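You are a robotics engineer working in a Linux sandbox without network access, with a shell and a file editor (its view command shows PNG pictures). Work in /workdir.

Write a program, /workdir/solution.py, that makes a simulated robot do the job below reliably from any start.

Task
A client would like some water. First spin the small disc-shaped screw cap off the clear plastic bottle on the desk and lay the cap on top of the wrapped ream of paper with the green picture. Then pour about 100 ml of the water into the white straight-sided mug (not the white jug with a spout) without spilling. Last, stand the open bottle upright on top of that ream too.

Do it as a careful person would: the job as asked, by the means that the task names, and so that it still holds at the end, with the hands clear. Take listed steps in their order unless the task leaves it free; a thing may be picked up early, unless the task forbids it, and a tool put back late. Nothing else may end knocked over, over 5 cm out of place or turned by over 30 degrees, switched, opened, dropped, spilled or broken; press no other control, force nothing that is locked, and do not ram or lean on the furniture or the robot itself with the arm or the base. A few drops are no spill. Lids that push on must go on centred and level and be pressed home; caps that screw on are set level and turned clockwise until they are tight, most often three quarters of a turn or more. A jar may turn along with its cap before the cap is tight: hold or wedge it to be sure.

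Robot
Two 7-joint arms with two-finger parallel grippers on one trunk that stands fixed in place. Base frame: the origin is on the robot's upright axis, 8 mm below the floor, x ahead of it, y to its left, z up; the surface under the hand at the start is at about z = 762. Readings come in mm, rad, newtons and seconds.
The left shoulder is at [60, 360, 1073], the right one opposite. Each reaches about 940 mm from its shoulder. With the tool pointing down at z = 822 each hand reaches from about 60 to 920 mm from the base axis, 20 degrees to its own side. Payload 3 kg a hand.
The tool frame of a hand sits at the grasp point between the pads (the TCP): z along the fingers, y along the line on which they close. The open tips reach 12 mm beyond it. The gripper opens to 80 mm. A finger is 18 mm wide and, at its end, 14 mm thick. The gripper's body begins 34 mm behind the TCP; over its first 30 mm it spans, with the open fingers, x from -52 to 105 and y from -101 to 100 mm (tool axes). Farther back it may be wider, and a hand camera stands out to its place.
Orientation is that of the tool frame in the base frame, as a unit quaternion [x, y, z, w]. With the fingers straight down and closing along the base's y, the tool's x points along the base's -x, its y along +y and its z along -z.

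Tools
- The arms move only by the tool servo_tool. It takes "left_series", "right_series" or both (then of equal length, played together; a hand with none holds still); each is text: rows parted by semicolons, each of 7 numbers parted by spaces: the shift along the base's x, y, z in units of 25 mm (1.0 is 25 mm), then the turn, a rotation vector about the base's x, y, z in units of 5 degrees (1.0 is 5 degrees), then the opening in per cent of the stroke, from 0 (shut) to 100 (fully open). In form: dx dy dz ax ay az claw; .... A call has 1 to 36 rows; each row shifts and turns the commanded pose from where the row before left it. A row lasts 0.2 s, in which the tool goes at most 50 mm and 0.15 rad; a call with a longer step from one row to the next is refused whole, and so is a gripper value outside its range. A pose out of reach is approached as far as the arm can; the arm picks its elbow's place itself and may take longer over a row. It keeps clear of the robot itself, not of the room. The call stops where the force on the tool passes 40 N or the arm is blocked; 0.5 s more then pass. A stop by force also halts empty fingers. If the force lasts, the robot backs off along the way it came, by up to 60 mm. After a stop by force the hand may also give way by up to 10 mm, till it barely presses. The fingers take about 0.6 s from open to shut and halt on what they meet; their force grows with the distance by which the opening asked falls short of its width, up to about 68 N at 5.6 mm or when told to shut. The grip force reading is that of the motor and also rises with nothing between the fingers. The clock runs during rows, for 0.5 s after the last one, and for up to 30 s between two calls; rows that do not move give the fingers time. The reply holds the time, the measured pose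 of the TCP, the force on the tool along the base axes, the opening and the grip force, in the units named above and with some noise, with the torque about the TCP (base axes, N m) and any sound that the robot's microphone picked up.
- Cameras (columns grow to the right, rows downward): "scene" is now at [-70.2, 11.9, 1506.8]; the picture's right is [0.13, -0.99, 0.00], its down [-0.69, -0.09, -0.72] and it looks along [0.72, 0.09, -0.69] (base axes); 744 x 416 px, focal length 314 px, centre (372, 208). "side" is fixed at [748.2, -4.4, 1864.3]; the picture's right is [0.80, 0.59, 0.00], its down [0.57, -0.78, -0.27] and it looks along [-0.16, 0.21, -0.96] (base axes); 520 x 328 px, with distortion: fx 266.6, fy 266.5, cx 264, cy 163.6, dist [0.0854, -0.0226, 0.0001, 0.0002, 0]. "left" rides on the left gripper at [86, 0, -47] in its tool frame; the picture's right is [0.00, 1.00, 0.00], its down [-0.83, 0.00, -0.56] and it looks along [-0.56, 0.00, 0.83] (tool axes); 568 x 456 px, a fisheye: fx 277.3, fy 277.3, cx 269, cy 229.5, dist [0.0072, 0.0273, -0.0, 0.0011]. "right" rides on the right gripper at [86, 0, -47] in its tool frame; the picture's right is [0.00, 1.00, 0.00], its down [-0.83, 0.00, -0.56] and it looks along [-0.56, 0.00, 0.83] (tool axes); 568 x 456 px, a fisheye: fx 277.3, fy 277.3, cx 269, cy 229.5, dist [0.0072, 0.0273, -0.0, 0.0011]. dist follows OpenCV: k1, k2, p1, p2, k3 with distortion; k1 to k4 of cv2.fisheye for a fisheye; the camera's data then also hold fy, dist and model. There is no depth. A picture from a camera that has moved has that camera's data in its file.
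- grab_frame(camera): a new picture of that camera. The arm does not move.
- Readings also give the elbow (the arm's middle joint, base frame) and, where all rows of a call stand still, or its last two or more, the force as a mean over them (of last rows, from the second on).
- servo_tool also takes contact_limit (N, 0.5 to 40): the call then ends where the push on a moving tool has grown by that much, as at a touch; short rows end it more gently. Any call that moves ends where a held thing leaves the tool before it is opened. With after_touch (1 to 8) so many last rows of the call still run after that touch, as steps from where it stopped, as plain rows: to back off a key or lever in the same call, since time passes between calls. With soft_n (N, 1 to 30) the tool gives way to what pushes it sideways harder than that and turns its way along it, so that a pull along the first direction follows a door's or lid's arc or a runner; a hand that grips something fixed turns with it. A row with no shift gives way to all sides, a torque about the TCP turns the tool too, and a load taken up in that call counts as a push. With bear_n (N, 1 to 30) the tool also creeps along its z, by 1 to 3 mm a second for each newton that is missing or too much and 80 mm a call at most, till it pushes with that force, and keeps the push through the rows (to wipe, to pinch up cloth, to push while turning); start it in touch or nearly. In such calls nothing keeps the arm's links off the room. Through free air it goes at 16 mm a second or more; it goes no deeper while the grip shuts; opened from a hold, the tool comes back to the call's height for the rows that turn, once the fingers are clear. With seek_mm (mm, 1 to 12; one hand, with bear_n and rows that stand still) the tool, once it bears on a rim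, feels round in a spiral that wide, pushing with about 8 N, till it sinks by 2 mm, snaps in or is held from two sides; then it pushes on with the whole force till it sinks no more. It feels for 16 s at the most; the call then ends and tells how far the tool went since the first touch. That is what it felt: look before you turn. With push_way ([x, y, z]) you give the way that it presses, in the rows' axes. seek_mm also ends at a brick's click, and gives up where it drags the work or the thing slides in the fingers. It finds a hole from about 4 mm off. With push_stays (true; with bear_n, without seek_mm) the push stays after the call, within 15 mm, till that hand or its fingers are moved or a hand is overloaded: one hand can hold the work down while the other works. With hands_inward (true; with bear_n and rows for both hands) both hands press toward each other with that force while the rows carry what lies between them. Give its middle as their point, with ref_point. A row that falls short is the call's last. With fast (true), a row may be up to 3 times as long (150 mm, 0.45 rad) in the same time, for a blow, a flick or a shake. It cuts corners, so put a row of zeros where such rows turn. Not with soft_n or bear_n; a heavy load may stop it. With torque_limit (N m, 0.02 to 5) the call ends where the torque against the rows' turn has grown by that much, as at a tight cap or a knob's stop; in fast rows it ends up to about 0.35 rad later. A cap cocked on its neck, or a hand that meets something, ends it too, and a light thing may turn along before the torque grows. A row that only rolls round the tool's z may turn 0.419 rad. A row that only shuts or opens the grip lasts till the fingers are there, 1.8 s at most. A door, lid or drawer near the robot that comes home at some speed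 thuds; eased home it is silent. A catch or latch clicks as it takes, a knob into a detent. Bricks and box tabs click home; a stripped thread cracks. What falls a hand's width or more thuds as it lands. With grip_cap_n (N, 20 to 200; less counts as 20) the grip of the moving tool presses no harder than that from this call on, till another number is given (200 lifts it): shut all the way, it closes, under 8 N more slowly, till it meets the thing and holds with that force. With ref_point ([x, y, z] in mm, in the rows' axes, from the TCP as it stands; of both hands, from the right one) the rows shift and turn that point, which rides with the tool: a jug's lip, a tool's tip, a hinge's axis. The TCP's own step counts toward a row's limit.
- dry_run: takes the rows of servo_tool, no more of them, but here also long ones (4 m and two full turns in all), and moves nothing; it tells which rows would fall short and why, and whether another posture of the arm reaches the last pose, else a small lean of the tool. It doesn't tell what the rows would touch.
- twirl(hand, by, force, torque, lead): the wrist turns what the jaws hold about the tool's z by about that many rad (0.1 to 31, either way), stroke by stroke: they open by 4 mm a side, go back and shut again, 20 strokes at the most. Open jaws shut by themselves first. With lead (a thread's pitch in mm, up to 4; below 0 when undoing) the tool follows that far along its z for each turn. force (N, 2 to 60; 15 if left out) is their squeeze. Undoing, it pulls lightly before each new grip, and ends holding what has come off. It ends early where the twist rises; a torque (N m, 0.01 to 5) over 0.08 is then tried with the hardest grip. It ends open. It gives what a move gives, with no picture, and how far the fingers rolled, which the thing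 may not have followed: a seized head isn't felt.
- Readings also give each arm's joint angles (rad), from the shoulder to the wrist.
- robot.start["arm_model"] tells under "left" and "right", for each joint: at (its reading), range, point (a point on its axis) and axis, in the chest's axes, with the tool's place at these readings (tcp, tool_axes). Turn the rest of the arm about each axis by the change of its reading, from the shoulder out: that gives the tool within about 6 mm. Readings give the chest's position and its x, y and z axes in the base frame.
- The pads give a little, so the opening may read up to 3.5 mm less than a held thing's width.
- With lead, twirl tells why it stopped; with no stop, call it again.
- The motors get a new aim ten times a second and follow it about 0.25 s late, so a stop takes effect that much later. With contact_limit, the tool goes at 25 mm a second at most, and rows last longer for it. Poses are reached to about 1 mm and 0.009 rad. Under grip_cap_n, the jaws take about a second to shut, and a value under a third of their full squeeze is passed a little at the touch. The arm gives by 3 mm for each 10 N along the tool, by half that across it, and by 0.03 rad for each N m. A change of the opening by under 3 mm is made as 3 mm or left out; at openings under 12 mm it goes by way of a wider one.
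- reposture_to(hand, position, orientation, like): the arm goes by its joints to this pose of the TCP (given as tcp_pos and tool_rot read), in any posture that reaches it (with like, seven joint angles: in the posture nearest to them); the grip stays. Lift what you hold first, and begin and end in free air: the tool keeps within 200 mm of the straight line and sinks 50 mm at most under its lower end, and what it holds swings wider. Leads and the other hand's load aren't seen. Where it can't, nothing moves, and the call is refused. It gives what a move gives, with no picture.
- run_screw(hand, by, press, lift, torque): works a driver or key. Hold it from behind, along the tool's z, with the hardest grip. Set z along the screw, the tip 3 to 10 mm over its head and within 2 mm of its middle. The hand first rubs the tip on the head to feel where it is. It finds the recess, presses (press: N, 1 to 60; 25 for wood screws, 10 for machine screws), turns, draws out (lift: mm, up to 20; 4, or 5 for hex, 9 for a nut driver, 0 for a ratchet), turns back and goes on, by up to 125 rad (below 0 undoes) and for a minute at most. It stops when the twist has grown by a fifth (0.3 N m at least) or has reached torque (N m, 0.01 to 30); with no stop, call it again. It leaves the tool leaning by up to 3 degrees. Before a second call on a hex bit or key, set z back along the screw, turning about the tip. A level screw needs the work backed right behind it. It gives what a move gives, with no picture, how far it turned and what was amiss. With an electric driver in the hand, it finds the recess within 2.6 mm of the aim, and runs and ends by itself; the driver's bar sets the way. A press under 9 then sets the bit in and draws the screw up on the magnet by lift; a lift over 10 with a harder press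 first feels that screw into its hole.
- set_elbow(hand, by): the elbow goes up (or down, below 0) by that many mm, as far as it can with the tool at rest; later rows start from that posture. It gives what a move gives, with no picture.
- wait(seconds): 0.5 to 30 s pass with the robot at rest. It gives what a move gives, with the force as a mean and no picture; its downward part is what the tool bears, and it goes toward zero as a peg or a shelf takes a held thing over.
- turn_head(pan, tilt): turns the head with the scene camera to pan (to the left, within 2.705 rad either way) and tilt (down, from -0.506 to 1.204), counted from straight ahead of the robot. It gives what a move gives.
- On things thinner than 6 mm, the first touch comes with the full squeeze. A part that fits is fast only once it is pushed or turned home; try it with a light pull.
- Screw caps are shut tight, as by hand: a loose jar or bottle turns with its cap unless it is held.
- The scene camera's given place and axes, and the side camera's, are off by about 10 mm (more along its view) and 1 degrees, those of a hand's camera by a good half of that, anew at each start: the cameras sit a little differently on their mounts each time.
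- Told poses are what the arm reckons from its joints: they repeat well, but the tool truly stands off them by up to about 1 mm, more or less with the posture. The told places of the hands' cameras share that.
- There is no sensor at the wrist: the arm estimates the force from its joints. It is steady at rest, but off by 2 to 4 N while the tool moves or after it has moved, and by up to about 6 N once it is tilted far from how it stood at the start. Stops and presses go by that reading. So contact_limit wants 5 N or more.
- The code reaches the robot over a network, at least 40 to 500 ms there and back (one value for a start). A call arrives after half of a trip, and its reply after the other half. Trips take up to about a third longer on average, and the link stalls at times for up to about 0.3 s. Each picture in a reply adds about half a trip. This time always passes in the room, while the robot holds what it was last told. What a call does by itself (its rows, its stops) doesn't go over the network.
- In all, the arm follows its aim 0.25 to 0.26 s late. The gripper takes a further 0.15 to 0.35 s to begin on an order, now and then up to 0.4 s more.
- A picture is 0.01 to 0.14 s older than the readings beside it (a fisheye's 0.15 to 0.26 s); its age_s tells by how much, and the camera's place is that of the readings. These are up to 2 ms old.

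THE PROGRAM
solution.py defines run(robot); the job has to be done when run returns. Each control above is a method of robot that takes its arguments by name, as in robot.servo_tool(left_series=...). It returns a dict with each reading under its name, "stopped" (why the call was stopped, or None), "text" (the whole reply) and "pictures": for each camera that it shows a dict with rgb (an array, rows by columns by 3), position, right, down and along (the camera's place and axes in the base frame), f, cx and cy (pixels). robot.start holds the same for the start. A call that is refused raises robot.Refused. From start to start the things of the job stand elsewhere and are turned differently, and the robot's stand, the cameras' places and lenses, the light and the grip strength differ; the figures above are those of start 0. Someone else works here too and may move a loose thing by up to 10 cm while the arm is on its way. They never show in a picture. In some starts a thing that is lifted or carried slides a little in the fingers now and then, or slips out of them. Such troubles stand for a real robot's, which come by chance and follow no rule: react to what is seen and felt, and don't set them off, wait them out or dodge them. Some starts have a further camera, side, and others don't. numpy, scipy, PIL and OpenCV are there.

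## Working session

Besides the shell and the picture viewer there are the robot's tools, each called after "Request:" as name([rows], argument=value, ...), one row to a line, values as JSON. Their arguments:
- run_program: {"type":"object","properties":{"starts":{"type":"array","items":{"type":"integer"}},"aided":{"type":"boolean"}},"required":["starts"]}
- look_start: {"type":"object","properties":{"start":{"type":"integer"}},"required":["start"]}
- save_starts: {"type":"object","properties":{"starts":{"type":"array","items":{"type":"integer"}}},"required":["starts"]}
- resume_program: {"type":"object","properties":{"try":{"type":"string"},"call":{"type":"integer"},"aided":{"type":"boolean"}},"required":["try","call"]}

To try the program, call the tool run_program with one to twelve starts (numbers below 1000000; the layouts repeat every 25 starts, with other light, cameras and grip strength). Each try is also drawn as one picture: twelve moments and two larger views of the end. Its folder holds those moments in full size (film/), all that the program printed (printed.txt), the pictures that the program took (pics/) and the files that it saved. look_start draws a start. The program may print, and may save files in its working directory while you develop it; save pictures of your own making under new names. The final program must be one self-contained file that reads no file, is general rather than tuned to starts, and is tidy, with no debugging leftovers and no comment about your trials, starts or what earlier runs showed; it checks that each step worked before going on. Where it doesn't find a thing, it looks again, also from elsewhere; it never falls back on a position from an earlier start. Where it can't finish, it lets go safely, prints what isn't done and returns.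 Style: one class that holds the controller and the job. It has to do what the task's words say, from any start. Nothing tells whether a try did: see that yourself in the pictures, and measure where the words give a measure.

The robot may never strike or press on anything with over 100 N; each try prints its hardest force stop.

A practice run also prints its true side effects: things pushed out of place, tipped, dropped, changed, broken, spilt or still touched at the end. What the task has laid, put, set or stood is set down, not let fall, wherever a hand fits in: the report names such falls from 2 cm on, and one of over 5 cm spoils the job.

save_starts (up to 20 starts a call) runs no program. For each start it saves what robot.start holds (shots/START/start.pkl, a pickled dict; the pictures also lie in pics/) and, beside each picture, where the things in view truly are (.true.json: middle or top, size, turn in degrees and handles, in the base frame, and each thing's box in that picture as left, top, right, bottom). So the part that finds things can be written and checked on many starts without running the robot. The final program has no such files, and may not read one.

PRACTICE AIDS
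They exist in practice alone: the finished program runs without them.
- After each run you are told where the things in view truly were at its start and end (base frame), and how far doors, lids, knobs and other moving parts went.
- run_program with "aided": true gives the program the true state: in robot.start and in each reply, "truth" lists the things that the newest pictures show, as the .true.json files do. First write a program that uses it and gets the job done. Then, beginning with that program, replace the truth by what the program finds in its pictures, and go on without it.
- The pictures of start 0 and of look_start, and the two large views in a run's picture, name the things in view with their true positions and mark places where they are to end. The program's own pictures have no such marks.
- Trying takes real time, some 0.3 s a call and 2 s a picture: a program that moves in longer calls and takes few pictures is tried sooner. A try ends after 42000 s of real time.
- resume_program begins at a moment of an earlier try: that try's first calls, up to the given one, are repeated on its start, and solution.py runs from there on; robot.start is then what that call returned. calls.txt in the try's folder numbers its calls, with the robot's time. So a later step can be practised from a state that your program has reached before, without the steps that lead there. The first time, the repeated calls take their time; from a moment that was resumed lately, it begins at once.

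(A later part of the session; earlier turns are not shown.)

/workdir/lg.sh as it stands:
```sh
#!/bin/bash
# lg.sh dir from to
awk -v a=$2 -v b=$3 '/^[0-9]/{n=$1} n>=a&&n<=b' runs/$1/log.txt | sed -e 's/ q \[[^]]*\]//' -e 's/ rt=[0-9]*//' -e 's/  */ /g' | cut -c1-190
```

Request:
run_program(starts=[0,7,20,25,4,5,9,10,11,12,13,14], aided=true)

```text
start 0: the program ran to its end; ended at 295 s after 119 calls; force stops 0; side effects: none; picture: runs/018_start0/film.png
truly, at the start (base frame, mm): water bottle middle [542.0, 417.0, 867.0], turned -157.0 degrees; paper ream middle [757.0, 35.0, 794.0], turned -161.0 degrees; mug middle [723.0, 394.0, 815.0], turned -36.0 degrees; lid middle [542.0, 417.0, 963.0], turned -157.0 degrees; computer monitor power key middle [490.0, 731.0, 918.0], slid to -0.0 (shut 0.0, open 2.0)
truly, at the end (base frame, mm): water bottle middle [751.0, 34.0, 919.0], turned -155.0 degrees; paper ream middle [757.0, 35.0, 794.0], turned -161.0 degrees; mug middle [723.0, 394.0, 815.0], turned -36.0 degrees; lid middle [654.0, 48.0, 826.0], turned 22.0 degrees; paper napkin middle [651.0, -278.0, 770.0], its own corners [[556.0, -208.0, 762.0], [550.0, -335.0, 765.0], [749.0, -342.0, 768.0], [754.0, -227.0, 770.0]], 97% lying open; milk jug middle [1017.0, 96.0, 818.0], turned 95.0 degrees; paper slip middle [843.0, -173.0, 768.0], its own corners [[815.0, -138.0, 768.0], [822.0, -213.0, 768.0], [871.0, -208.0, 768.0], [865.0, -134.0, 768.0]], 100% lying open
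truly, parts that move: computer monitor power key slides from 0 (shut) to 2 (open) mm: -0 at the start, -0 to -0 on the way, -0 at the end; fee adding machine two key slides from 0 (shut) to 2 (open) mm: -0 at the start, -0 to -0 on the way, -0 at the end; fee adding machine three key slides from 0 (shut) to 2 (open) mm: -0 at the start, -0 to -0 on the way, -0 at the end; fee adding machine one key slides from 0 (shut) to 2 (open) mm: -0 at the start, -0 to -0 on the way, -0 at the end; fee adding machine reset key slides from 0 (shut) to 2 (open) mm: -0 at the start, -0 to -0 on the way, -0 at the end; fee adding machine five key slides from 0 (shut) to 2 (open) mm: -0 at the start, -0 to -0 on the way, -0 at the end; fee adding machine six key slides from 0 (shut) to 2 (open) mm: -0 at the start, -0 to -0 on the way, -0 at the end; fee adding machine four key slides from 0 (shut) to 2 (open) mm: -0 at the start, -0 to -0 on the way, -0 at the end
Poured about 98 ml.
The job is done.

start 7: the program ran to its end; ended at 283 s after 119 calls; force stops 0; side effects: none; picture: runs/018_start7/film.png
truly, at the start (base frame, mm): water bottle middle [729.0, 321.0, 856.0], turned -17.0 degrees; paper ream middle [784.0, 26.0, 783.0], turned -37.0 degrees; mug middle [570.0, 380.0, 805.0], turned 79.0 degrees; computer monitor power key middle [529.0, 670.0, 907.0], slid to -0.0 (shut 0.0, open 2.0); lid middle [729.0, 321.0, 953.0], turned -17.0 degrees
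truly, at the end (base frame, mm): water bottle middle [776.0, 32.0, 908.0], turned -4.0 degrees; paper ream middle [784.0, 26.0, 783.0], turned -37.0 degrees; mug middle [570.0, 380.0, 805.0], turned 79.0 degrees; lid middle [673.0, 51.0, 815.0], turned -54.0 degrees; paper napkin middle [721.0, -334.0, 759.0], its own corners [[624.0, -267.0, 752.0], [621.0, -394.0, 754.0], [821.0, -396.0, 758.0], [823.0, -281.0, 760.0]], 97% lying open; milk jug middle [1075.0, 51.0, 807.0], turned 97.0 degrees
truly, parts that move: computer monitor power key slides from 0 (shut) to 2 (open) mm: -0 at the start, -0 to -0 on the way, -0 at the end; fee adding machine one key slides from 0 (shut) to 2 (open) mm: -0 at the start, -0 to -0 on the way, -0 at the end; fee adding machine two key slides from 0 (shut) to 2 (open) mm: -0 at the start, -0 to -0 on the way, -0 at the end; fee adding machine three key slides from 0 (shut) to 2 (open) mm: -0 at the start, -0 to -0 on the way, -0 at the end; fee adding machine four key slides from 0 (shut) to 2 (open) mm: -0 at the start, -0 to -0 on the way, -0 at the end; fee adding machine five key slides from 0 (shut) to 2 (open) mm: -0 at the start, -0 to -0 on the way, -0 at the end; fee adding machine reset key slides from 0 (shut) to 2 (open) mm: -0 at the start, -0 to -0 on the way, -0 at the end; fee adding machine six key slides from 0 (shut) to 2 (open) mm: -0 at the start, -0 to -0 on the way, -0 at the end
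Poured about 99 ml.
The job is done.

start 20: the program ran to its end; ended at 282 s after 119 calls; force stops 0; side effects: none; picture: runs/018_start20/film.png
truly, at the start (base frame, mm): water bottle middle [608.0, 326.0, 859.0], turned -132.0 degrees; paper ream middle [754.0, 0.0, 786.0], turned -94.0 degrees; mug middle [557.0, 149.0, 807.0], turned -92.0 degrees; lid middle [608.0, 326.0, 955.0], turned -132.0 degrees; computer monitor power key middle [489.0, 654.0, 910.0], slid to -0.0 (shut 0.0, open 2.0)
truly, at the end (base frame, mm): water bottle middle [751.0, 2.0, 911.0], turned -121.0 degrees; paper ream middle [754.0, 0.0, 786.0], turned -94.0 degrees; mug middle [557.0, 149.0, 807.0], turned -92.0 degrees; lid middle [713.0, 94.0, 818.0], turned -179.0 degrees; paper napkin middle [524.0, -367.0, 762.0], its own corners [[438.0, -285.0, 754.0], [416.0, -411.0, 757.0], [613.0, -443.0, 760.0], [633.0, -330.0, 762.0]], 97% lying open; milk jug middle [933.0, -41.0, 810.0], turned 88.0 degrees; paper slip middle [728.0, -287.0, 760.0], its own corners [[704.0, -249.0, 760.0], [701.0, -324.0, 760.0], [751.0, -325.0, 760.0], [754.0, -251.0, 760.0]], 100% lying open; pen middle [708.0, -534.0, 765.0], turned -98.0 degrees; notary seal press lever middle [1128.0, 27.0, 1011.0], turned to -0.0 degrees (shut 0.0, open 52.0); fee adding machine middle [1008.0, 316.0, 770.0], turned 80.0 degrees; fee adding machine eight key middle [1039.0, 293.0, 783.0], slid to -0.0 (shut 0.0, open 2.0); fee adding machine clear key middle [1055.0, 269.0, 783.0], slid to -0.0 (shut 0.0, open 2.0); fee adding machine nine key middle [1043.0, 313.0, 783.0], slid to -0.0 (shut 0.0, open 2.0); fee adding machine reset key middle [1015.0, 354.0, 783.0], slid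 to -0.0 (shut 0.0, open 2.0); notary seal press middle [1104.0, 28.0, 850.0], turned 88.0 degrees; notary seal press ram middle [1126.0, 27.0, 836.0], slid to -0.0 (shut 0.0, open 37.0)
truly, parts that move: computer monitor power key slides from 0 (shut) to 2 (open) mm: -0 at the start, -0 to -0 on the way, -0 at the end; fee adding machine one key slides from 0 (shut) to 2 (open) mm: -0 at the start, -0 to -0 on the way, -0 at the end; fee adding machine two key slides from 0 (shut) to 2 (open) mm: -0 at the start, -0 to -0 on the way, -0 at the end; fee adding machine three key slides from 0 (shut) to 2 (open) mm: -0 at the start, -0 to -0 on the way, -0 at the end; fee adding machine reset key slides from 0 (shut) to 2 (open) mm: -0 at the start, -0 to -0 on the way, -0 at the end; fee adding machine four key slides from 0 (shut) to 2 (open) mm: -0 at the start, -0 to -0 on the way, -0 at the end; notary seal press lever turns from 0 (shut) to 52 (open) degrees: -0 at the start, -0 to -0 on the way, -0 at the end; fee adding machine five key slides from 0 (shut) to 2 (open) mm: -0 at the start, -0 to -0 on the way, -0 at the end
Poured about 102 ml.
The job is done.

start 25: the program ran to its end; ended at 324 s after 119 calls; force stops 0; side effects: none; picture: runs/018_start25/film.png
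truly, at the start (base frame, mm): water bottle middle [542.0, 417.0, 850.0], turned -157.0 degrees; paper ream middle [757.0, 35.0, 777.0], turned -161.0 degrees; mug middle [723.0, 395.0, 799.0], turned -36.0 degrees; lid middle [542.0, 417.0, 947.0], turned -157.0 degrees; computer monitor power key middle [490.0, 732.0, 901.0], slid to -0.0 (shut 0.0, open 2.0)
truly, at the end (base frame, mm): water bottle middle [757.0, 39.0, 902.0], turned -155.0 degrees; paper ream middle [757.0, 35.0, 777.0], turned -161.0 degrees; mug middle [723.0, 395.0, 799.0], turned -36.0 degrees; lid middle [654.0, 47.0, 809.0], turned 21.0 degrees; paper napkin middle [651.0, -277.0, 753.0], its own corners [[556.0, -207.0, 746.0], [550.0, -334.0, 748.0], [749.0, -342.0, 752.0], [754.0, -227.0, 754.0]], 97% lying open; milk jug middle [1017.0, 97.0, 801.0], turned 95.0 degrees; paper slip middle [843.0, -173.0, 752.0], its own corners [[815.0, -138.0, 752.0], [822.0, -213.0, 752.0], [872.0, -208.0, 752.0], [865.0, -133.0, 752.0]], 100% lying open
truly, parts that move: computer monitor power key slides from 0 (shut) to 2 (open) mm: -0 at the start, -0 to -0 on the way, -0 at the end; fee adding machine two key slides from 0 (shut) to 2 (open) mm: -0 at the start, -0 to -0 on the way, -0 at the end; fee adding machine three key slides from 0 (shut) to 2 (open) mm: -0 at the start, -0 to -0 on the way, -0 at the end; fee adding machine one key slides from 0 (shut) to 2 (open) mm: -0 at the start, -0 to -0 on the way, -0 at the end; fee adding machine reset key slides from 0 (shut) to 2 (open) mm: -0 at the start, -0 to -0 on the way, -0 at the end; fee adding machine five key slides from 0 (shut) to 2 (open) mm: -0 at the start, -0 to -0 on the way, -0 at the end; fee adding machine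 six key slides from 0 (shut) to 2 (open) mm: -0 at the start, -0 to -0 on the way, -0 at the end
Poured about 98 ml.
The job is done.

start 4: the program ran to its end; ended at 418 s after 146 calls; force stops 0; side effects: water bottle is still touched; picture: runs/018_start4/film.png
truly, at the start (base frame, mm): water bottle middle [671.0, 381.0, 855.0], turned -126.0 degrees; paper ream middle [849.0, 71.0, 782.0], turned -88.0 degrees; mug middle [638.0, 199.0, 803.0], turned -86.0 degrees; lid middle [671.0, 381.0, 951.0], turned -126.0 degrees; computer monitor power key middle [520.0, 696.0, 906.0], slid to -0.0 (shut 0.0, open 2.0)
truly, at the end (base frame, mm): water bottle middle [802.0, 211.0, 987.0], turned -127.0 degrees; paper ream middle [849.0, 71.0, 782.0], turned -88.0 degrees; mug middle [638.0, 199.0, 803.0], turned -86.0 degrees; paper napkin middle [657.0, -317.0, 758.0], its own corners [[563.0, -245.0, 750.0], [554.0, -371.0, 752.0], [753.0, -384.0, 756.0], [761.0, -269.0, 758.0]], 97% lying open; lid middle [784.0, 366.0, 762.0], turned -134.0 degrees; milk jug middle [1031.0, 48.0, 806.0], turned 94.0 degrees; fee adding machine one key middle [1063.0, 373.0, 779.0], slid to -0.0 (shut 0.0, open 2.0); fee adding machine two key middle [1065.0, 394.0, 779.0], slid to -0.0 (shut 0.0, open 2.0); fee adding machine four key middle [1083.0, 371.0, 779.0], slid to -0.0 (shut 0.0, open 2.0); fee adding machine three key middle [1066.0, 415.0, 779.0], slid to -0.0 (shut 0.0, open 2.0); fee adding machine five key middle [1084.0, 392.0, 779.0], slid to -0.0 (shut 0.0, open 2.0); fee adding machine seven key middle [1102.0, 370.0, 779.0], slid to -0.0 (shut 0.0, open 2.0); fee adding machine middle [1070.0, 411.0, 766.0], turned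 86.0 degrees; fee adding machine six key middle [1086.0, 413.0, 779.0], slid to -0.0 (shut 0.0, open 2.0); fee adding machine eight key middle [1103.0, 391.0, 779.0], slid to -0.0 (shut 0.0, open 2.0); notary seal press lever middle [1218.0, 135.0, 1007.0], turned to -0.0 degrees (shut 0.0, open 52.0)
truly, parts that move: computer monitor power key slides from 0 (shut) to 2 (open) mm: -0 at the start, -0 to -0 on the way, -0 at the end; fee adding machine one key slides from 0 (shut) to 2 (open) mm: -0 at the start, -0 to -0 on the way, -0 at the end; fee adding machine two key slides from 0 (shut) to 2 (open) mm: -0 at the start, -0 to -0 on the way, -0 at the end; fee adding machine three key slides from 0 (shut) to 2 (open) mm: -0 at the start, -0 to -0 on the way, -0 at the end; fee adding machine reset key slides from 0 (shut) to 2 (open) mm: -0 at the start, -0 to -0 on the way, -0 at the end; fee adding machine four key slides from 0 (shut) to 2 (open) mm: -0 at the start, -0 to -0 on the way, -0 at the end; fee adding machine five key slides from 0 (shut) to 2 (open) mm: -0 at the start, -0 to -0 on the way, -0 at the end; notary seal press lever turns from 0 (shut) to 52 (open) degrees: -0 at the start, -0 to -0 on the way, -0 at the end
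Trouble in 'open bottle': the cap has not come off.
Trouble in 'levelpour': the bottle is not seen in the hand.
Poured about 100 ml.
The job is done.

start 5: the program ran to its end; ended at 280 s after 119 calls; force stops 0; side effects: none; picture: runs/018_start5/film.png
truly, at the start (base frame, mm): water bottle middle [489.0, 487.0, 850.0], turned -114.0 degrees; paper ream middle [785.0, 60.0, 777.0], turned -70.0 degrees; mug middle [733.0, 376.0, 798.0], turned 40.0 degrees; lid middle [489.0, 487.0, 946.0], turned -114.0 degrees; computer monitor power key middle [429.0, 686.0, 901.0], slid to -0.0 (shut 0.0, open 2.0); computer monitor middle [680.0, 818.0, 1032.0], turned 31.0 degrees
truly, at the end (base frame, mm): water bottle middle [780.0, 64.0, 902.0], turned -119.0 degrees; paper ream middle [785.0, 60.0, 777.0], turned -70.0 degrees; mug middle [733.0, 376.0, 798.0], turned 40.0 degrees; lid middle [707.0, 131.0, 809.0], turned -177.0 degrees; paper napkin middle [621.0, -317.0, 753.0], its own corners [[524.0, -250.0, 745.0], [522.0, -377.0, 748.0], [721.0, -379.0, 751.0], [723.0, -264.0, 753.0]], 97% lying open; milk jug middle [975.0, 67.0, 801.0], turned 97.0 degrees; notary seal press lever middle [1157.0, 165.0, 1002.0], turned to -0.0 degrees (shut 0.0, open 52.0); fee adding machine middle [994.0, 432.0, 761.0], turned 89.0 degrees; paper slip middle [810.0, -207.0, 751.0], its own corners [[781.0, -173.0, 751.0], [790.0, -247.0, 751.0], [839.0, -241.0, 751.0], [830.0, -167.0, 751.0]], 100% lying open; notary seal press middle [1134.0, 162.0, 841.0], turned 97.0 degrees; pen middle [829.0, -454.0, 756.0], turned -89.0 degrees; notary seal press ram middle [1156.0, 165.0, 827.0], slid to -0.0 (shut 0.0, open 37.0)
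truly, parts that move: computer monitor power key slides from 0 (shut) to 2 (open) mm: -0 at the start, -0 to -0 on the way, -0 at the end; fee adding machine one key slides from 0 (shut) to 2 (open) mm: -0 at the start, -0 to -0 on the way, -0 at the end; fee adding machine four key slides from 0 (shut) to 2 (open) mm: -0 at the start, -0 to -0 on the way, -0 at the end; fee adding machine two key slides from 0 (shut) to 2 (open) mm: -0 at the start, -0 to -0 on the way, -0 at the end; fee adding machine five key slides from 0 (shut) to 2 (open) mm: -0 at the start, -0 to -0 on the way, -0 at the end; fee adding machine seven key slides from 0 (shut) to 2 (open) mm: -0 at the start, -0 to -0 on the way, -0 at the end; fee adding machine three key slides from 0 (shut) to 2 (open) mm: -0 at the start, -0 to -0 on the way, -0 at the end; fee adding machine reset key slides from 0 (shut) to 2 (open) mm: -0 at the start, -0 to -0 on the way, -0 at the end
Poured about 96 ml.
The job is done.

start 9: the program ran to its end; ended at 281 s after 119 calls; force stops 0; side effects: none; picture: runs/018_start9/film.png
truly, at the start (base frame, mm): water bottle middle [668.0, 415.0, 862.0], turned -123.0 degrees; paper ream middle [862.0, 115.0, 789.0], turned -85.0 degrees; mug middle [645.0, 232.0, 810.0], turned -83.0 degrees; lid middle [668.0, 415.0, 958.0], turned -123.0 degrees; computer monitor power key middle [501.0, 722.0, 913.0], slid to -0.0 (shut 0.0, open 2.0)
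truly, at the end (base frame, mm): water bottle middle [839.0, 120.0, 914.0], turned -117.0 degrees; paper ream middle [862.0, 115.0, 789.0], turned -85.0 degrees; mug middle [645.0, 232.0, 810.0], turned -83.0 degrees; lid middle [806.0, 201.0, 821.0], turned 86.0 degrees; paper napkin middle [690.0, -283.0, 765.0], its own corners [[592.0, -215.0, 757.0], [590.0, -342.0, 759.0], [789.0, -345.0, 763.0], [791.0, -230.0, 765.0]], 97% lying open; milk jug middle [1045.0, 101.0, 813.0], turned 97.0 degrees; fee adding machine one key middle [1061.0, 427.0, 785.0], slid to -0.0 (shut 0.0, open 2.0); fee adding machine two key middle [1061.0, 448.0, 785.0], slid to -0.0 (shut 0.0, open 2.0); fee adding machine four key middle [1080.0, 426.0, 785.0], slid to -0.0 (shut 0.0, open 2.0); fee adding machine three key middle [1062.0, 469.0, 785.0], slid to -0.0 (shut 0.0, open 2.0); fee adding machine five key middle [1080.0, 447.0, 785.0], slid to -0.0 (shut 0.0, open 2.0); notary seal press lever middle [1227.0, 198.0, 1013.0], turned to -0.0 degrees (shut 0.0, open 52.0); fee adding machine seven key middle [1099.0, 426.0, 785.0], slid to -0.0 (shut 0.0, open 2.0); fee adding machine middle [1066.0, 466.0, 773.0], turned 89.0 degrees; fee adding machine six key middle [1081.0, 468.0, 785.0], slid to -0.0 (shut 0.0, open 2.0); fee adding machine eight key middle [1100.0, 447.0, 785.0], slid to -0.0 (shut 0.0, open 2.0)
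truly, parts that move: computer monitor power key slides from 0 (shut) to 2 (open) mm: -0 at the start, -0 to -0 on the way, -0 at the end; fee adding machine one key slides from 0 (shut) to 2 (open) mm: -0 at the start, -0 to -0 on the way, -0 at the end; fee adding machine two key slides from 0 (shut) to 2 (open) mm: -0 at the start, -0 to -0 on the way, -0 at the end; fee adding machine three key slides from 0 (shut) to 2 (open) mm: -0 at the start, -0 to -0 on the way, -0 at the end; fee adding machine reset key slides from 0 (shut) to 2 (open) mm: -0 at the start, -0 to -0 on the way, -0 at the end; fee adding machine four key slides from 0 (shut) to 2 (open) mm: -0 at the start, -0 to -0 on the way, -0 at the end; fee adding machine five key slides from 0 (shut) to 2 (open) mm: -0 at the start, -0 to -0 on the way, -0 at the end; notary seal press lever turns from 0 (shut) to 52 (open) degrees: -0 at the start, -0 to -0 on the way, -0 at the end
Poured about 96 ml.
The job is done.

start 10: the program did not end by itself; ended at 34 s after 15 calls; force stops 0; side effects: none; picture: runs/018_start10/film.png
truly, at the start (base frame, mm): water bottle middle [630.0, 402.0, 853.0], turned -125.0 degrees; paper ream middle [815.0, 95.0, 780.0], turned -87.0 degrees; mug middle [601.0, 219.0, 801.0], turned -85.0 degrees; lid middle [630.0, 402.0, 949.0], turned -125.0 degrees; computer monitor power key middle [472.0, 713.0, 904.0], slid to -0.0 (shut 0.0, open 2.0)
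truly, at the end (base frame, mm): water bottle middle [630.0, 402.0, 853.0], turned -125.0 degrees; paper ream middle [815.0, 95.0, 780.0], turned -87.0 degrees; mug middle [601.0, 219.0, 801.0], turned -85.0 degrees; lid middle [630.0, 402.0, 949.0], turned -125.0 degrees; paper napkin middle [631.0, -297.0, 756.0], its own corners [[536.0, -226.0, 748.0], [530.0, -353.0, 751.0], [729.0, -361.0, 754.0], [735.0, -247.0, 756.0]], 97% lying open; pen middle [834.0, -440.0, 759.0], turned -91.0 degrees; paper slip middle [824.0, -193.0, 754.0], its own corners [[795.0, -157.0, 754.0], [802.0, -232.0, 754.0], [852.0, -228.0, 754.0], [845.0, -153.0, 754.0]], 100% lying open
truly, parts that move: computer monitor power key slides from 0 (shut) to 2 (open) mm: -0 at the start, -0 to -0 on the way, -0 at the end

start 11: the program ran to its end; ended at 227 s after 78 calls; force stops 2, the hardest at 79 N; side effects: water bottle is still touched; picture: runs/018_start11/film.png
truly, at the start (base frame, mm): water bottle middle [515.0, 277.0, 851.0], turned -92.0 degrees; paper ream middle [774.0, -67.0, 778.0], turned -93.0 degrees; mug middle [748.0, 174.0, 799.0], turned 25.0 degrees; lid middle [515.0, 277.0, 947.0], turned -92.0 degrees; computer monitor power key middle [494.0, 581.0, 902.0], slid to -0.0 (shut 0.0, open 2.0)
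truly, at the end (base frame, mm): water bottle middle [535.0, -70.0, 987.0], turned -64.0 degrees; paper ream middle [774.0, -67.0, 778.0], turned -93.0 degrees; mug middle [748.0, 174.0, 799.0], turned 25.0 degrees; lid middle [733.0, 26.0, 810.0], turned 150.0 degrees; paper slip middle [754.0, -355.0, 752.0], its own corners [[730.0, -317.0, 752.0], [729.0, -392.0, 752.0], [779.0, -392.0, 752.0], [780.0, -317.0, 752.0]], 100% lying open; paper napkin middle [553.0, -439.0, 754.0], its own corners [[465.0, -360.0, 746.0], [446.0, -485.0, 749.0], [643.0, -513.0, 752.0], [660.0, -399.0, 754.0]], 97% lying open
truly, parts that move: computer monitor power key slides from 0 (shut) to 2 (open) mm: -0 at the start, -0 to -0 on the way, -0 at the end; notary seal press lever turns from 0 (shut) to 52 (open) degrees: -0 at the start, -0 to -0 on the way, -0 at the end; fee adding machine one key slides from 0 (shut) to 2 (open) mm: -0 at the start, -0 to -0 on the way, -0 at the end; fee adding machine four key slides from 0 (shut) to 2 (open) mm: -0 at the start, -0 to -0 on the way, -0 at the end; fee adding machine two key slides from 0 (shut) to 2 (open) mm: -0 at the start, -0 to -0 on the way, -0 at the end; fee adding machine five key slides from 0 (shut) to 2 (open) mm: -0 at the start, -0 to -0 on the way, -0 at the end; fee adding machine seven key slides from 0 (shut) to 2 (open) mm: -0 at the start, -0 to -0 on the way, -0 at the end; fee adding machine three key slides from 0 (shut) to 2 (open) mm: -0 at the start, -0 to -0 on the way, -0 at the end
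Trouble in 'take from helper': the right hand did not arrive: stopped in row 6 (right hand): the force on the tool passed its limit at 43 N (the readings are from after the stop); the commanded pose is now the measured one.
Trouble in 'take from helper': the right hand did not arrive: stopped in row 7 (left hand): the force on the tool passed its limit at 79 N (the readings are from after the stop); the commanded pose is now the measured one.
Trouble in 'take from helper': the left hand has no proper grip.
Not done: pour 100 ml into the mug; stand the bottle on the ream.

start 12: the program ran to its end; ended at 283 s after 119 calls; force stops 0; side effects: none; picture: runs/018_start12/film.png
truly, at the start (base frame, mm): water bottle middle [633.0, 296.0, 863.0], turned -135.0 degrees; paper ream middle [759.0, -39.0, 790.0], turned -97.0 degrees; mug middle [572.0, 122.0, 811.0], turned -95.0 degrees; lid middle [633.0, 296.0, 959.0], turned -135.0 degrees; computer monitor power key middle [533.0, 630.0, 914.0], slid to -0.0 (shut 0.0, open 2.0)
truly, at the end (base frame, mm): water bottle middle [746.0, -24.0, 915.0], turned -123.0 degrees; paper ream middle [759.0, -39.0, 790.0], turned -97.0 degrees; mug middle [572.0, 122.0, 811.0], turned -95.0 degrees; lid middle [727.0, 58.0, 822.0], turned -155.0 degrees; paper napkin middle [508.0, -391.0, 766.0], its own corners [[427.0, -305.0, 758.0], [398.0, -429.0, 761.0], [592.0, -472.0, 764.0], [619.0, -361.0, 766.0]], 97% lying open; paper slip middle [716.0, -323.0, 764.0], its own corners [[694.0, -284.0, 764.0], [687.0, -358.0, 764.0], [737.0, -363.0, 764.0], [744.0, -288.0, 764.0]], 100% lying open; milk jug middle [935.0, -90.0, 814.0], turned 85.0 degrees; pen middle [682.0, -569.0,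 769.0], turned -101.0 degrees; fee adding machine one key middle [1019.0, 225.0, 787.0], slid to -0.0 (shut 0.0, open 2.0); fee adding machine two key middle [1024.0, 246.0, 787.0], slid to -0.0 (shut 0.0, open 2.0); fee adding machine four key middle [1038.0, 221.0, 787.0], slid to -0.0 (shut 0.0, open 2.0); fee adding machine three key middle [1028.0, 266.0, 787.0], slid to -0.0 (shut 0.0, open 2.0); fee adding machine five key middle [1042.0, 241.0, 787.0], slid to -0.0 (shut 0.0, open 2.0); fee adding machine seven key middle [1056.0, 216.0, 787.0], slid to -0.0 (shut 0.0, open 2.0); fee adding machine middle [1032.0, 262.0, 774.0], turned 77.0 degrees; notary seal press lever middle [1134.0, -33.0, 1015.0], turned to -0.0 degrees (shut 0.0, open 52.0)
truly, parts that move: computer monitor power key slides from 0 (shut) to 2 (open) mm: -0 at the start, -0 to -0 on the way, -0 at the end; fee adding machine one key slides from 0 (shut) to 2 (open) mm: -0 at the start, -0 to -0 on the way, -0 at the end; fee adding machine two key slides from 0 (shut) to 2 (open) mm: -0 at the start, -0 to -0 on the way, -0 at the end; fee adding machine three key slides from 0 (shut) to 2 (open) mm: -0 at the start, -0 to -0 on the way, -0 at the end; fee adding machine reset key slides from 0 (shut) to 2 (open) mm: -0 at the start, -0 to -0 on the way, -0 at the end; notary seal press lever turns from 0 (shut) to 52 (open) degrees: -0 at the start, -0 to -0 on the way, -0 at the end; fee adding machine four key slides from 0 (shut) to 2 (open) mm: -0 at the start, -0 to -0 on the way, -0 at the end; fee adding machine five key slides from 0 (shut) to 2 (open) mm: -0 at the start, -0 to -0 on the way, -0 at the end
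Poured about 95 ml.
The job is done.

start 13: the program ran to its end; ended at 284 s after 119 calls; force stops 0; side effects: none; picture: runs/018_start13/film.png
truly, at the start (base frame, mm): water bottle middle [648.0, 223.0, 864.0], turned -134.0 degrees; paper ream middle [786.0, -107.0, 791.0], turned -96.0 degrees; mug middle [593.0, 47.0, 813.0], turned -94.0 degrees; lid middle [648.0, 223.0, 961.0], turned -134.0 degrees; computer monitor power key middle [538.0, 555.0, 915.0], slid to -0.0 (shut 0.0, open 2.0); computer monitor middle [809.0, 639.0, 1046.0], turned 21.0 degrees
truly, at the end (base frame, mm): water bottle middle [766.0, -73.0, 916.0], turned -117.0 degrees; paper ream middle [786.0, -107.0, 791.0], turned -96.0 degrees; mug middle [593.0, 47.0, 813.0], turned -94.0 degrees; lid middle [740.0, -2.0, 823.0], turned 175.0 degrees; paper napkin middle [545.0, -467.0, 767.0], its own corners [[462.0, -383.0, 760.0], [436.0, -508.0, 762.0], [632.0, -546.0, 765.0], [655.0, -433.0, 768.0]], 97% lying open; milk jug middle [963.0, -153.0, 815.0], turned 86.0 degrees; paper slip middle [751.0, -393.0, 765.0], its own corners [[728.0, -354.0, 765.0], [724.0, -429.0, 765.0], [774.0, -432.0, 765.0], [778.0, -357.0, 765.0]], 100% lying open; fee adding machine middle [1048.0, 202.0, 775.0], turned 78.0 degrees; notary seal press lever middle [1159.0, -90.0, 1016.0], turned to -0.0 degrees (shut 0.0, open 52.0); notary seal press middle [1136.0, -89.0, 855.0], turned 86.0 degrees
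truly, parts that move: computer monitor power key slides from 0 (shut) to 2 (open) mm: -0 at the start, -0 to -0 on the way, -0 at the end; fee adding machine one key slides from 0 (shut) to 2 (open) mm: -0 at the start, -0 to -0 on the way, -0 at the end; fee adding machine two key slides from 0 (shut) to 2 (open) mm: -0 at the start, -0 to -0 on the way, -0 at the end; fee adding machine three key slides from 0 (shut) to 2 (open) mm: -0 at the start, -0 to -0 on the way, -0 at the end; fee adding machine reset key slides from 0 (shut) to 2 (open) mm: -0 at the start, -0 to -0 on the way, -0 at the end; fee adding machine four key slides from 0 (shut) to 2 (open) mm: -0 at the start, -0 to -0 on the way, -0 at the end; fee adding machine five key slides from 0 (shut) to 2 (open) mm: -0 at the start, -0 to -0 on the way, -0 at the end; fee adding machine seven key slides from 0 (shut) to 2 (open) mm: -0 at the start, -0 to -0 on the way, -0 at the end
Poured about 99 ml.
The job is done.

start 14: the program ran to its end; ended at 278 s after 119 calls; force stops 0; side effects: none; picture: runs/018_start14/film.png
truly, at the start (base frame, mm): water bottle middle [664.0, 358.0, 860.0], turned -123.0 degrees; paper ream middle [858.0, 58.0, 787.0], turned -85.0 degrees; mug middle [641.0, 175.0, 808.0], turned -83.0 degrees; lid middle [664.0, 358.0, 956.0], turned -123.0 degrees; computer monitor power key middle [498.0, 665.0, 911.0], slid to -0.0 (shut 0.0, open 2.0)
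truly, at the end (base frame, mm): water bottle middle [831.0, 77.0, 912.0], turned -107.0 degrees; paper ream middle [858.0, 58.0, 787.0], turned -85.0 degrees; mug middle [641.0, 175.0, 808.0], turned -83.0 degrees; lid middle [792.0, 155.0, 819.0], turned 138.0 degrees; paper napkin middle [686.0, -339.0, 763.0], its own corners [[588.0, -272.0, 755.0], [586.0, -399.0, 758.0], [785.0, -402.0, 761.0], [787.0, -287.0, 763.0]], 97% lying open; milk jug middle [1041.0, 44.0, 811.0], turned 97.0 degrees; fee adding machine middle [1062.0, 409.0, 771.0], turned 89.0 degrees; notary seal press lever middle [1223.0, 140.0, 1012.0], turned to -0.0 degrees (shut 0.0, open 52.0); fee adding machine reset key middle [1063.0, 447.0, 784.0], slid to -0.0 (shut 0.0, open 2.0)
truly, parts that move: computer monitor power key slides from 0 (shut) to 2 (open) mm: -0 at the start, -0 to -0 on the way, -0 at the end; fee adding machine two key slides from 0 (shut) to 2 (open) mm: -0 at the start, -0 to -0 on the way, -0 at the end; fee adding machine one key slides from 0 (shut) to 2 (open) mm: -0 at the start, -0 to -0 on the way, -0 at the end; fee adding machine three key slides from 0 (shut) to 2 (open) mm: -0 at the start, -0 to -0 on the way, -0 at the end; fee adding machine reset key slides from 0 (shut) to 2 (open) mm: -0 at the start, -0 to -0 on the way, -0 at the end; fee adding machine four key slides from 0 (shut) to 2 (open) mm: -0 at the start, -0 to -0 on the way, -0 at the end; fee adding machine five key slides from 0 (shut) to 2 (open) mm: -0 at the start, -0 to -0 on the way, -0 at the end; fee adding machine seven key slides from 0 (shut) to 2 (open) mm: -0 at the start, -0 to -0 on the way, -0 at the end
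Poured about 154 ml.
Not done: pour 100 ml into the mug.
```

```bash
cd /workdir; echo == 4; ./lg.sh 018_start4 24 85 | grep -v "dry every" | cut -c1-150; cat runs/018_start10/printed.txt; tail -4 runs/018_start10/log.txt | cut -c1-200; ls runs/018_start10
```

```text
== 4
24 lift_bottle t=68.8 l [671. 381.9 955.6] F [0.4, 0.2, -1.0] w 30.4 37.9 
25 lift_bottle t=71.5 l [ 670.8 381.8 1085.6] F [0.7, 1.6, -1.5] w 30.4 38.6 
26 pass_to_helper t=77.1 l [ 539.5 0.3 1085.7] F [0.6, 0.3, -1.6] w 30.4 37.7 
27 pass_to_helper t=78.5 r [ 449.7 -330.3 951.5] F [2.4, -0.6, 1.3] w 80.1 0.1 
28 pass_to_helper t=81.6 r [539.5 -78.2 947.2] F [0.4, -1.5, 1.5] w 80.1 0.1 
29 pass_to_helper t=81.6 pic 9 bottle=[540.0, 0.0, 985.0]/0 lid=[540.0, 0.0, 1082.0]/0
 fit measure_hold 0.52 [-0.58 0.5 12.9 1.56] d [-0.58 0.5 -0.1 -0.01]
30 pass_to_helper t=84.8 l [ 539.6 0.3 1085.2] F [0.8, 1.6, -2.4] w 30.4 37.8 
31 pass_to_helper t=88.1 r [540. -3.2 947.2] F [2.2, 0.0, 0.1] w 80.1 0.0 
32 pass_to_helper t=91.7 r [540.1 -3.7 947.2] F [-0.1, -0.1, 1.1] w 57.2 27.1 
33 unscrew_cap t=93.7 l [ 539.2 -0.4 1085.6] F [-0.3, -0.3, 0.5] w 80.1 0.0 
34 unscrew_cap t=95.8 l [ 540.3 0.8 1132.9] F [1.2, 0.2, 0.0] w 80.1 0.1 
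35 unscrew_cap t=100.6 l [ 540.1 20.7 1133. ] F [0.4, 0.1, 0.2] w 80.1 0.0 
36 unscrew_cap t=100.6 pic 10 bottle=[540.0, -4.0, 984.0]/5 lid=[539.0, -13.0, 1081.0]/5
37 unscrew_cap t=106.0 l [ 519.7 0.4 1132.6] F [0.3, -0.9, -0.6] w 80.1 0.1 
38 unscrew_cap t=106.0 pic 11 bottle=[540.0, -4.0, 984.0]/5 lid=[539.0, -13.0, 1081.0]/5
 fit unscrew_cap 0.31 [539.59 -13.12 886.55] d [ -0.41 -13.12 -0.7 ]
39 unscrew_cap t=110.6 l [ 539.6 -12.9 1089.2] F [0.8, -0.6, 0.6] w 80.1 0.0 
40 unscrew_cap t=114.5 l [ 539.8 -13. 1089.4] F [0.6, -0.6, 0.6] w 30.8 36.3 
41 unscrew_cap t=138.5 twirl ['fingers rolled: -1.047', 'strokes: 1', 'stopped: the grip shut on nothing']
42 unscrew_cap t=140.4 l [ 529.8 -18.3 1088.8] F [0.2, -0.3, -0.1] w 80.1 0.1 
43 unscrew_cap t=143.0 l [ 529.5 -18.2 1129.2] F [-1.4, 0.1, 0.5] w 80.1 0.1 
44 unscrew_cap t=145.6 l [ 529.2 -17.9 1128.9] F [0.2, 1.6, 0.3] w 80.1 0.0 
PRINT Trouble in 'open bottle': the cap has not come off.
45 unscrew_cap t=146.9 l [ 529.3 -18. 1128.8] F [0.4, 1.6, 0.2] w 80.1 0.2 
46 unscrew_cap t=148.7 l [ 539.5 -12.7 1131.8] F [-0.5, 1.1, -0.6] w 80.1 0.0 
47 unscrew_cap t=153.6 l [ 539.5 7.7 1132. ] F [0.2, 0.8, -0.1] w 80.1 0.2 
48 unscrew_cap t=153.6 pic 12 bottle=[543.0, -1.0, 985.0]/5 lid=[550.0, -5.0, 1082.0]/5
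49 unscrew_cap t=158.9 l [ 519.2 -12.9 1131.6] F [1.5, -1.6, 0.1] w 80.1 0.1 
50 unscrew_cap t=158.9 pic 13 bottle=[543.0, -1.0, 985.0]/5 lid=[550.0, -5.0, 1082.0]/5
 fit unscrew_cap 0.34 [549.9 -4.18 888.37] d [10.31 8.94 1.82]
51 unscrew_cap t=163.6 l [ 549.7 -4.1 1091. ] F [2.1, 0.7, 0.2] w 80.1 0.0 
52 unscrew_cap t=167.6 l [ 549.4 -3.9 1091. ] F [2.8, 0.3, 0.3] w 30.4 37.6 
53 unscrew_cap t=203.5 twirl ['fingers rolled: -7.33', 'strokes: 3', 'stopped: it has come off its thread and is still held']
54 unscrew_cap t=206.0 l [ 545.6 -5.1 1141.4] F [1.8, 0.1, -1.0] w 30.6 38.8 
55 unscrew_cap t=209.7 l [ 545.9 -5.6 1141.1] F [-0.2, -0.4, 0.7] w 30.6 38.7 
56 lay_cap t=214.5 r [ 450.3 -330.8 946.6] F [2.2, -0.4, 1.5] w 57.0 25.6 
58 lay_cap t=218.0 l [ 736.1 166. 1128.8] F [-1.2, 1.3, -0.1] w 30.6 38.5 
59 lay_cap t=218.0 pic 14 bottle=[453.0, -329.0, 985.0]/3 lid=[738.0, 165.0, 1119.0]/3
61 lay_cap t=221.1 l [ 775.8 166.4 1068.7] F [-0.5, 0.4, 1.2] w 30.6 38.4 
62 lay_cap t=221.1 pic 15 bottle=[453.0, -329.0, 985.0]/3 lid=[778.0, 166.0, 1059.0]/3
 find_ream [848. 74. 809.25] 93.0 [849.0, 71.0, 782.0] -88.0
63 lay_cap t=225.0 l [799.1 160.8 909.1] F [1.1, -0.8, 0.2] w 30.6 38.5 
64 lay_cap t=225.0 pic 16 bottle=[453.0, -329.0, 985.0]/3 lid=[801.0, 160.0, 899.0]/3
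 find_ream [848. 74. 809.25] 93.0 [849.0, 71.0, 782.0] -88.0
65 lay_cap t=228.8 l [798.7 161.1 831.3] F [-0.2, 1.7, 0.8] w 30.4 37.6 
66 lay_cap t=232.2 l [798.7 161.1 824.2] F [-0.4, 1.2, 1.5] w 30.4 37.6 STOP stopped in row 11 (left hand): the force on the tool changed by as much a
67 lay_cap t=233.9 l [798.6 161.1 824.1] F [-0.3, 1.0, 1.1] w 56.3 0.1 
68 lay_cap t=235.6 l [799.7 160.9 879.5] F [-0.2, 0.3, 1.3] w 80.1 0.0 
69 lay_cap t=235.6 pic 17 bottle=[452.0, -329.0, 985.0]/3 lid=[805.0, 172.0, 814.0]/0
 find_ream [848. 74. 809.25] 93.0 [849.0, 71.0, 782.0] -88.0
 fit lay_cap 0.50 [805.51 172.54 809.25] d [ 6.16 10.97 0. ]
70 take_from_helper t=240.1 l [ 799.7 161.2 1027.3] F [-3.0, -0.6, 0.3] w 80.1 0.0 
71 take_from_helper t=245.1 l [ 560.1 199.8 1080.4] F [1.3, -0.6, 0.1] w 80.1 0.1 
72 take_from_helper t=246.4 l [ 560.1 199.8 1080.4] F [1.4, -0.7, 0.1] w 80.1 0.0 
73 take_from_helper t=251.2 l [ 540.1 119.1 1012.9] F [-0.1, 4.3, -0.1] w 80.1 0.1 
74 take_from_helper t=256.0 r [540.1 -3.6 946.2] F [0.4, -1.5, 1.5] w 57.0 25.4 
75 take_from_helper t=256.0 pic 18 bottle=[542.0, -1.0, 985.0]/3 lid=[805.0, 172.0, 814.0]/0
76 take_from_helper t=258.6 l [ 540.2 61.4 1037.5] F [0.7, 5.4, -1.5] w 80.1 0.0 
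77 take_from_helper t=258.6 pic 19 bottle=[542.0, -1.0, 985.0]/3 lid=[805.0, 172.0, 814.0]/0
 fit grasp_open_bottle 0.40 [543.43 -1.8 885.63] d [-6.48 2.38 -2.74]
78 take_from_helper t=264.1 l [ 543.7 0.9 1003.9] F [-1.1, 5.6, -1.3] w 80.1 0.2 
79 take_from_helper t=266.0 r [540.1 -3.7 946.5] F [0.7, -1.9, 1.4] w 57.2 22.1 
80 take_from_helper t=270.0 l [ 543. 0.5 1004. ] F [-3.5, 4.9, -0.1] w 57.4 17.8 
81 take_from_helper t=271.5 r [539.7 -3.8 946.8] F [1.3, -1.0, 0.9] w 80.1 0.0 
82 take_from_helper t=273.5 l [ 544.2 0.8 1004.2] F [-0.5, 5.8, 0.0] w 56.1 35.7 
83 take_from_helper t=274.9 r [539.7 -3.8 946.7] F [1.3, -0.9, 0.8] w 80.1 0.1 
84 take_from_helper t=277.8 r [539.6 -83.4 946.6] F [1.7, -1.2, 2.0] w 80.1 0.1 
85 take_from_helper t=282.0 r [ 450. -330.8 947.1] F [2.5, 0.4, 1.6] w 80.1 0.2 
15 survey t=33.7 rt=38 pic 5 bottle=[630.0, 402.0, 853.0]/0 lid=[630.0, 402.0, 949.0]/0
   calibrate [-4.23  5.47 -9.36] [0.08 0.18 0.54] 754.0 [754.0, 849.0]
   find_ream [812.  98. 806.] 93.0 [815.0, 95.0, 780.0] -87.0
   fit find_bottle 0.61 [630.19 402.91 754.8 ] d [0.19 0.91 0.8 ]
calls.txt
f001_scene_chooseworker.pkl
f002_left_survey.pkl
f003_left_survey.pkl
f004_left_survey.pkl
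f005_left_survey.pkl
film
film.png
log.txt
pics
printed.txt
solution.py
```

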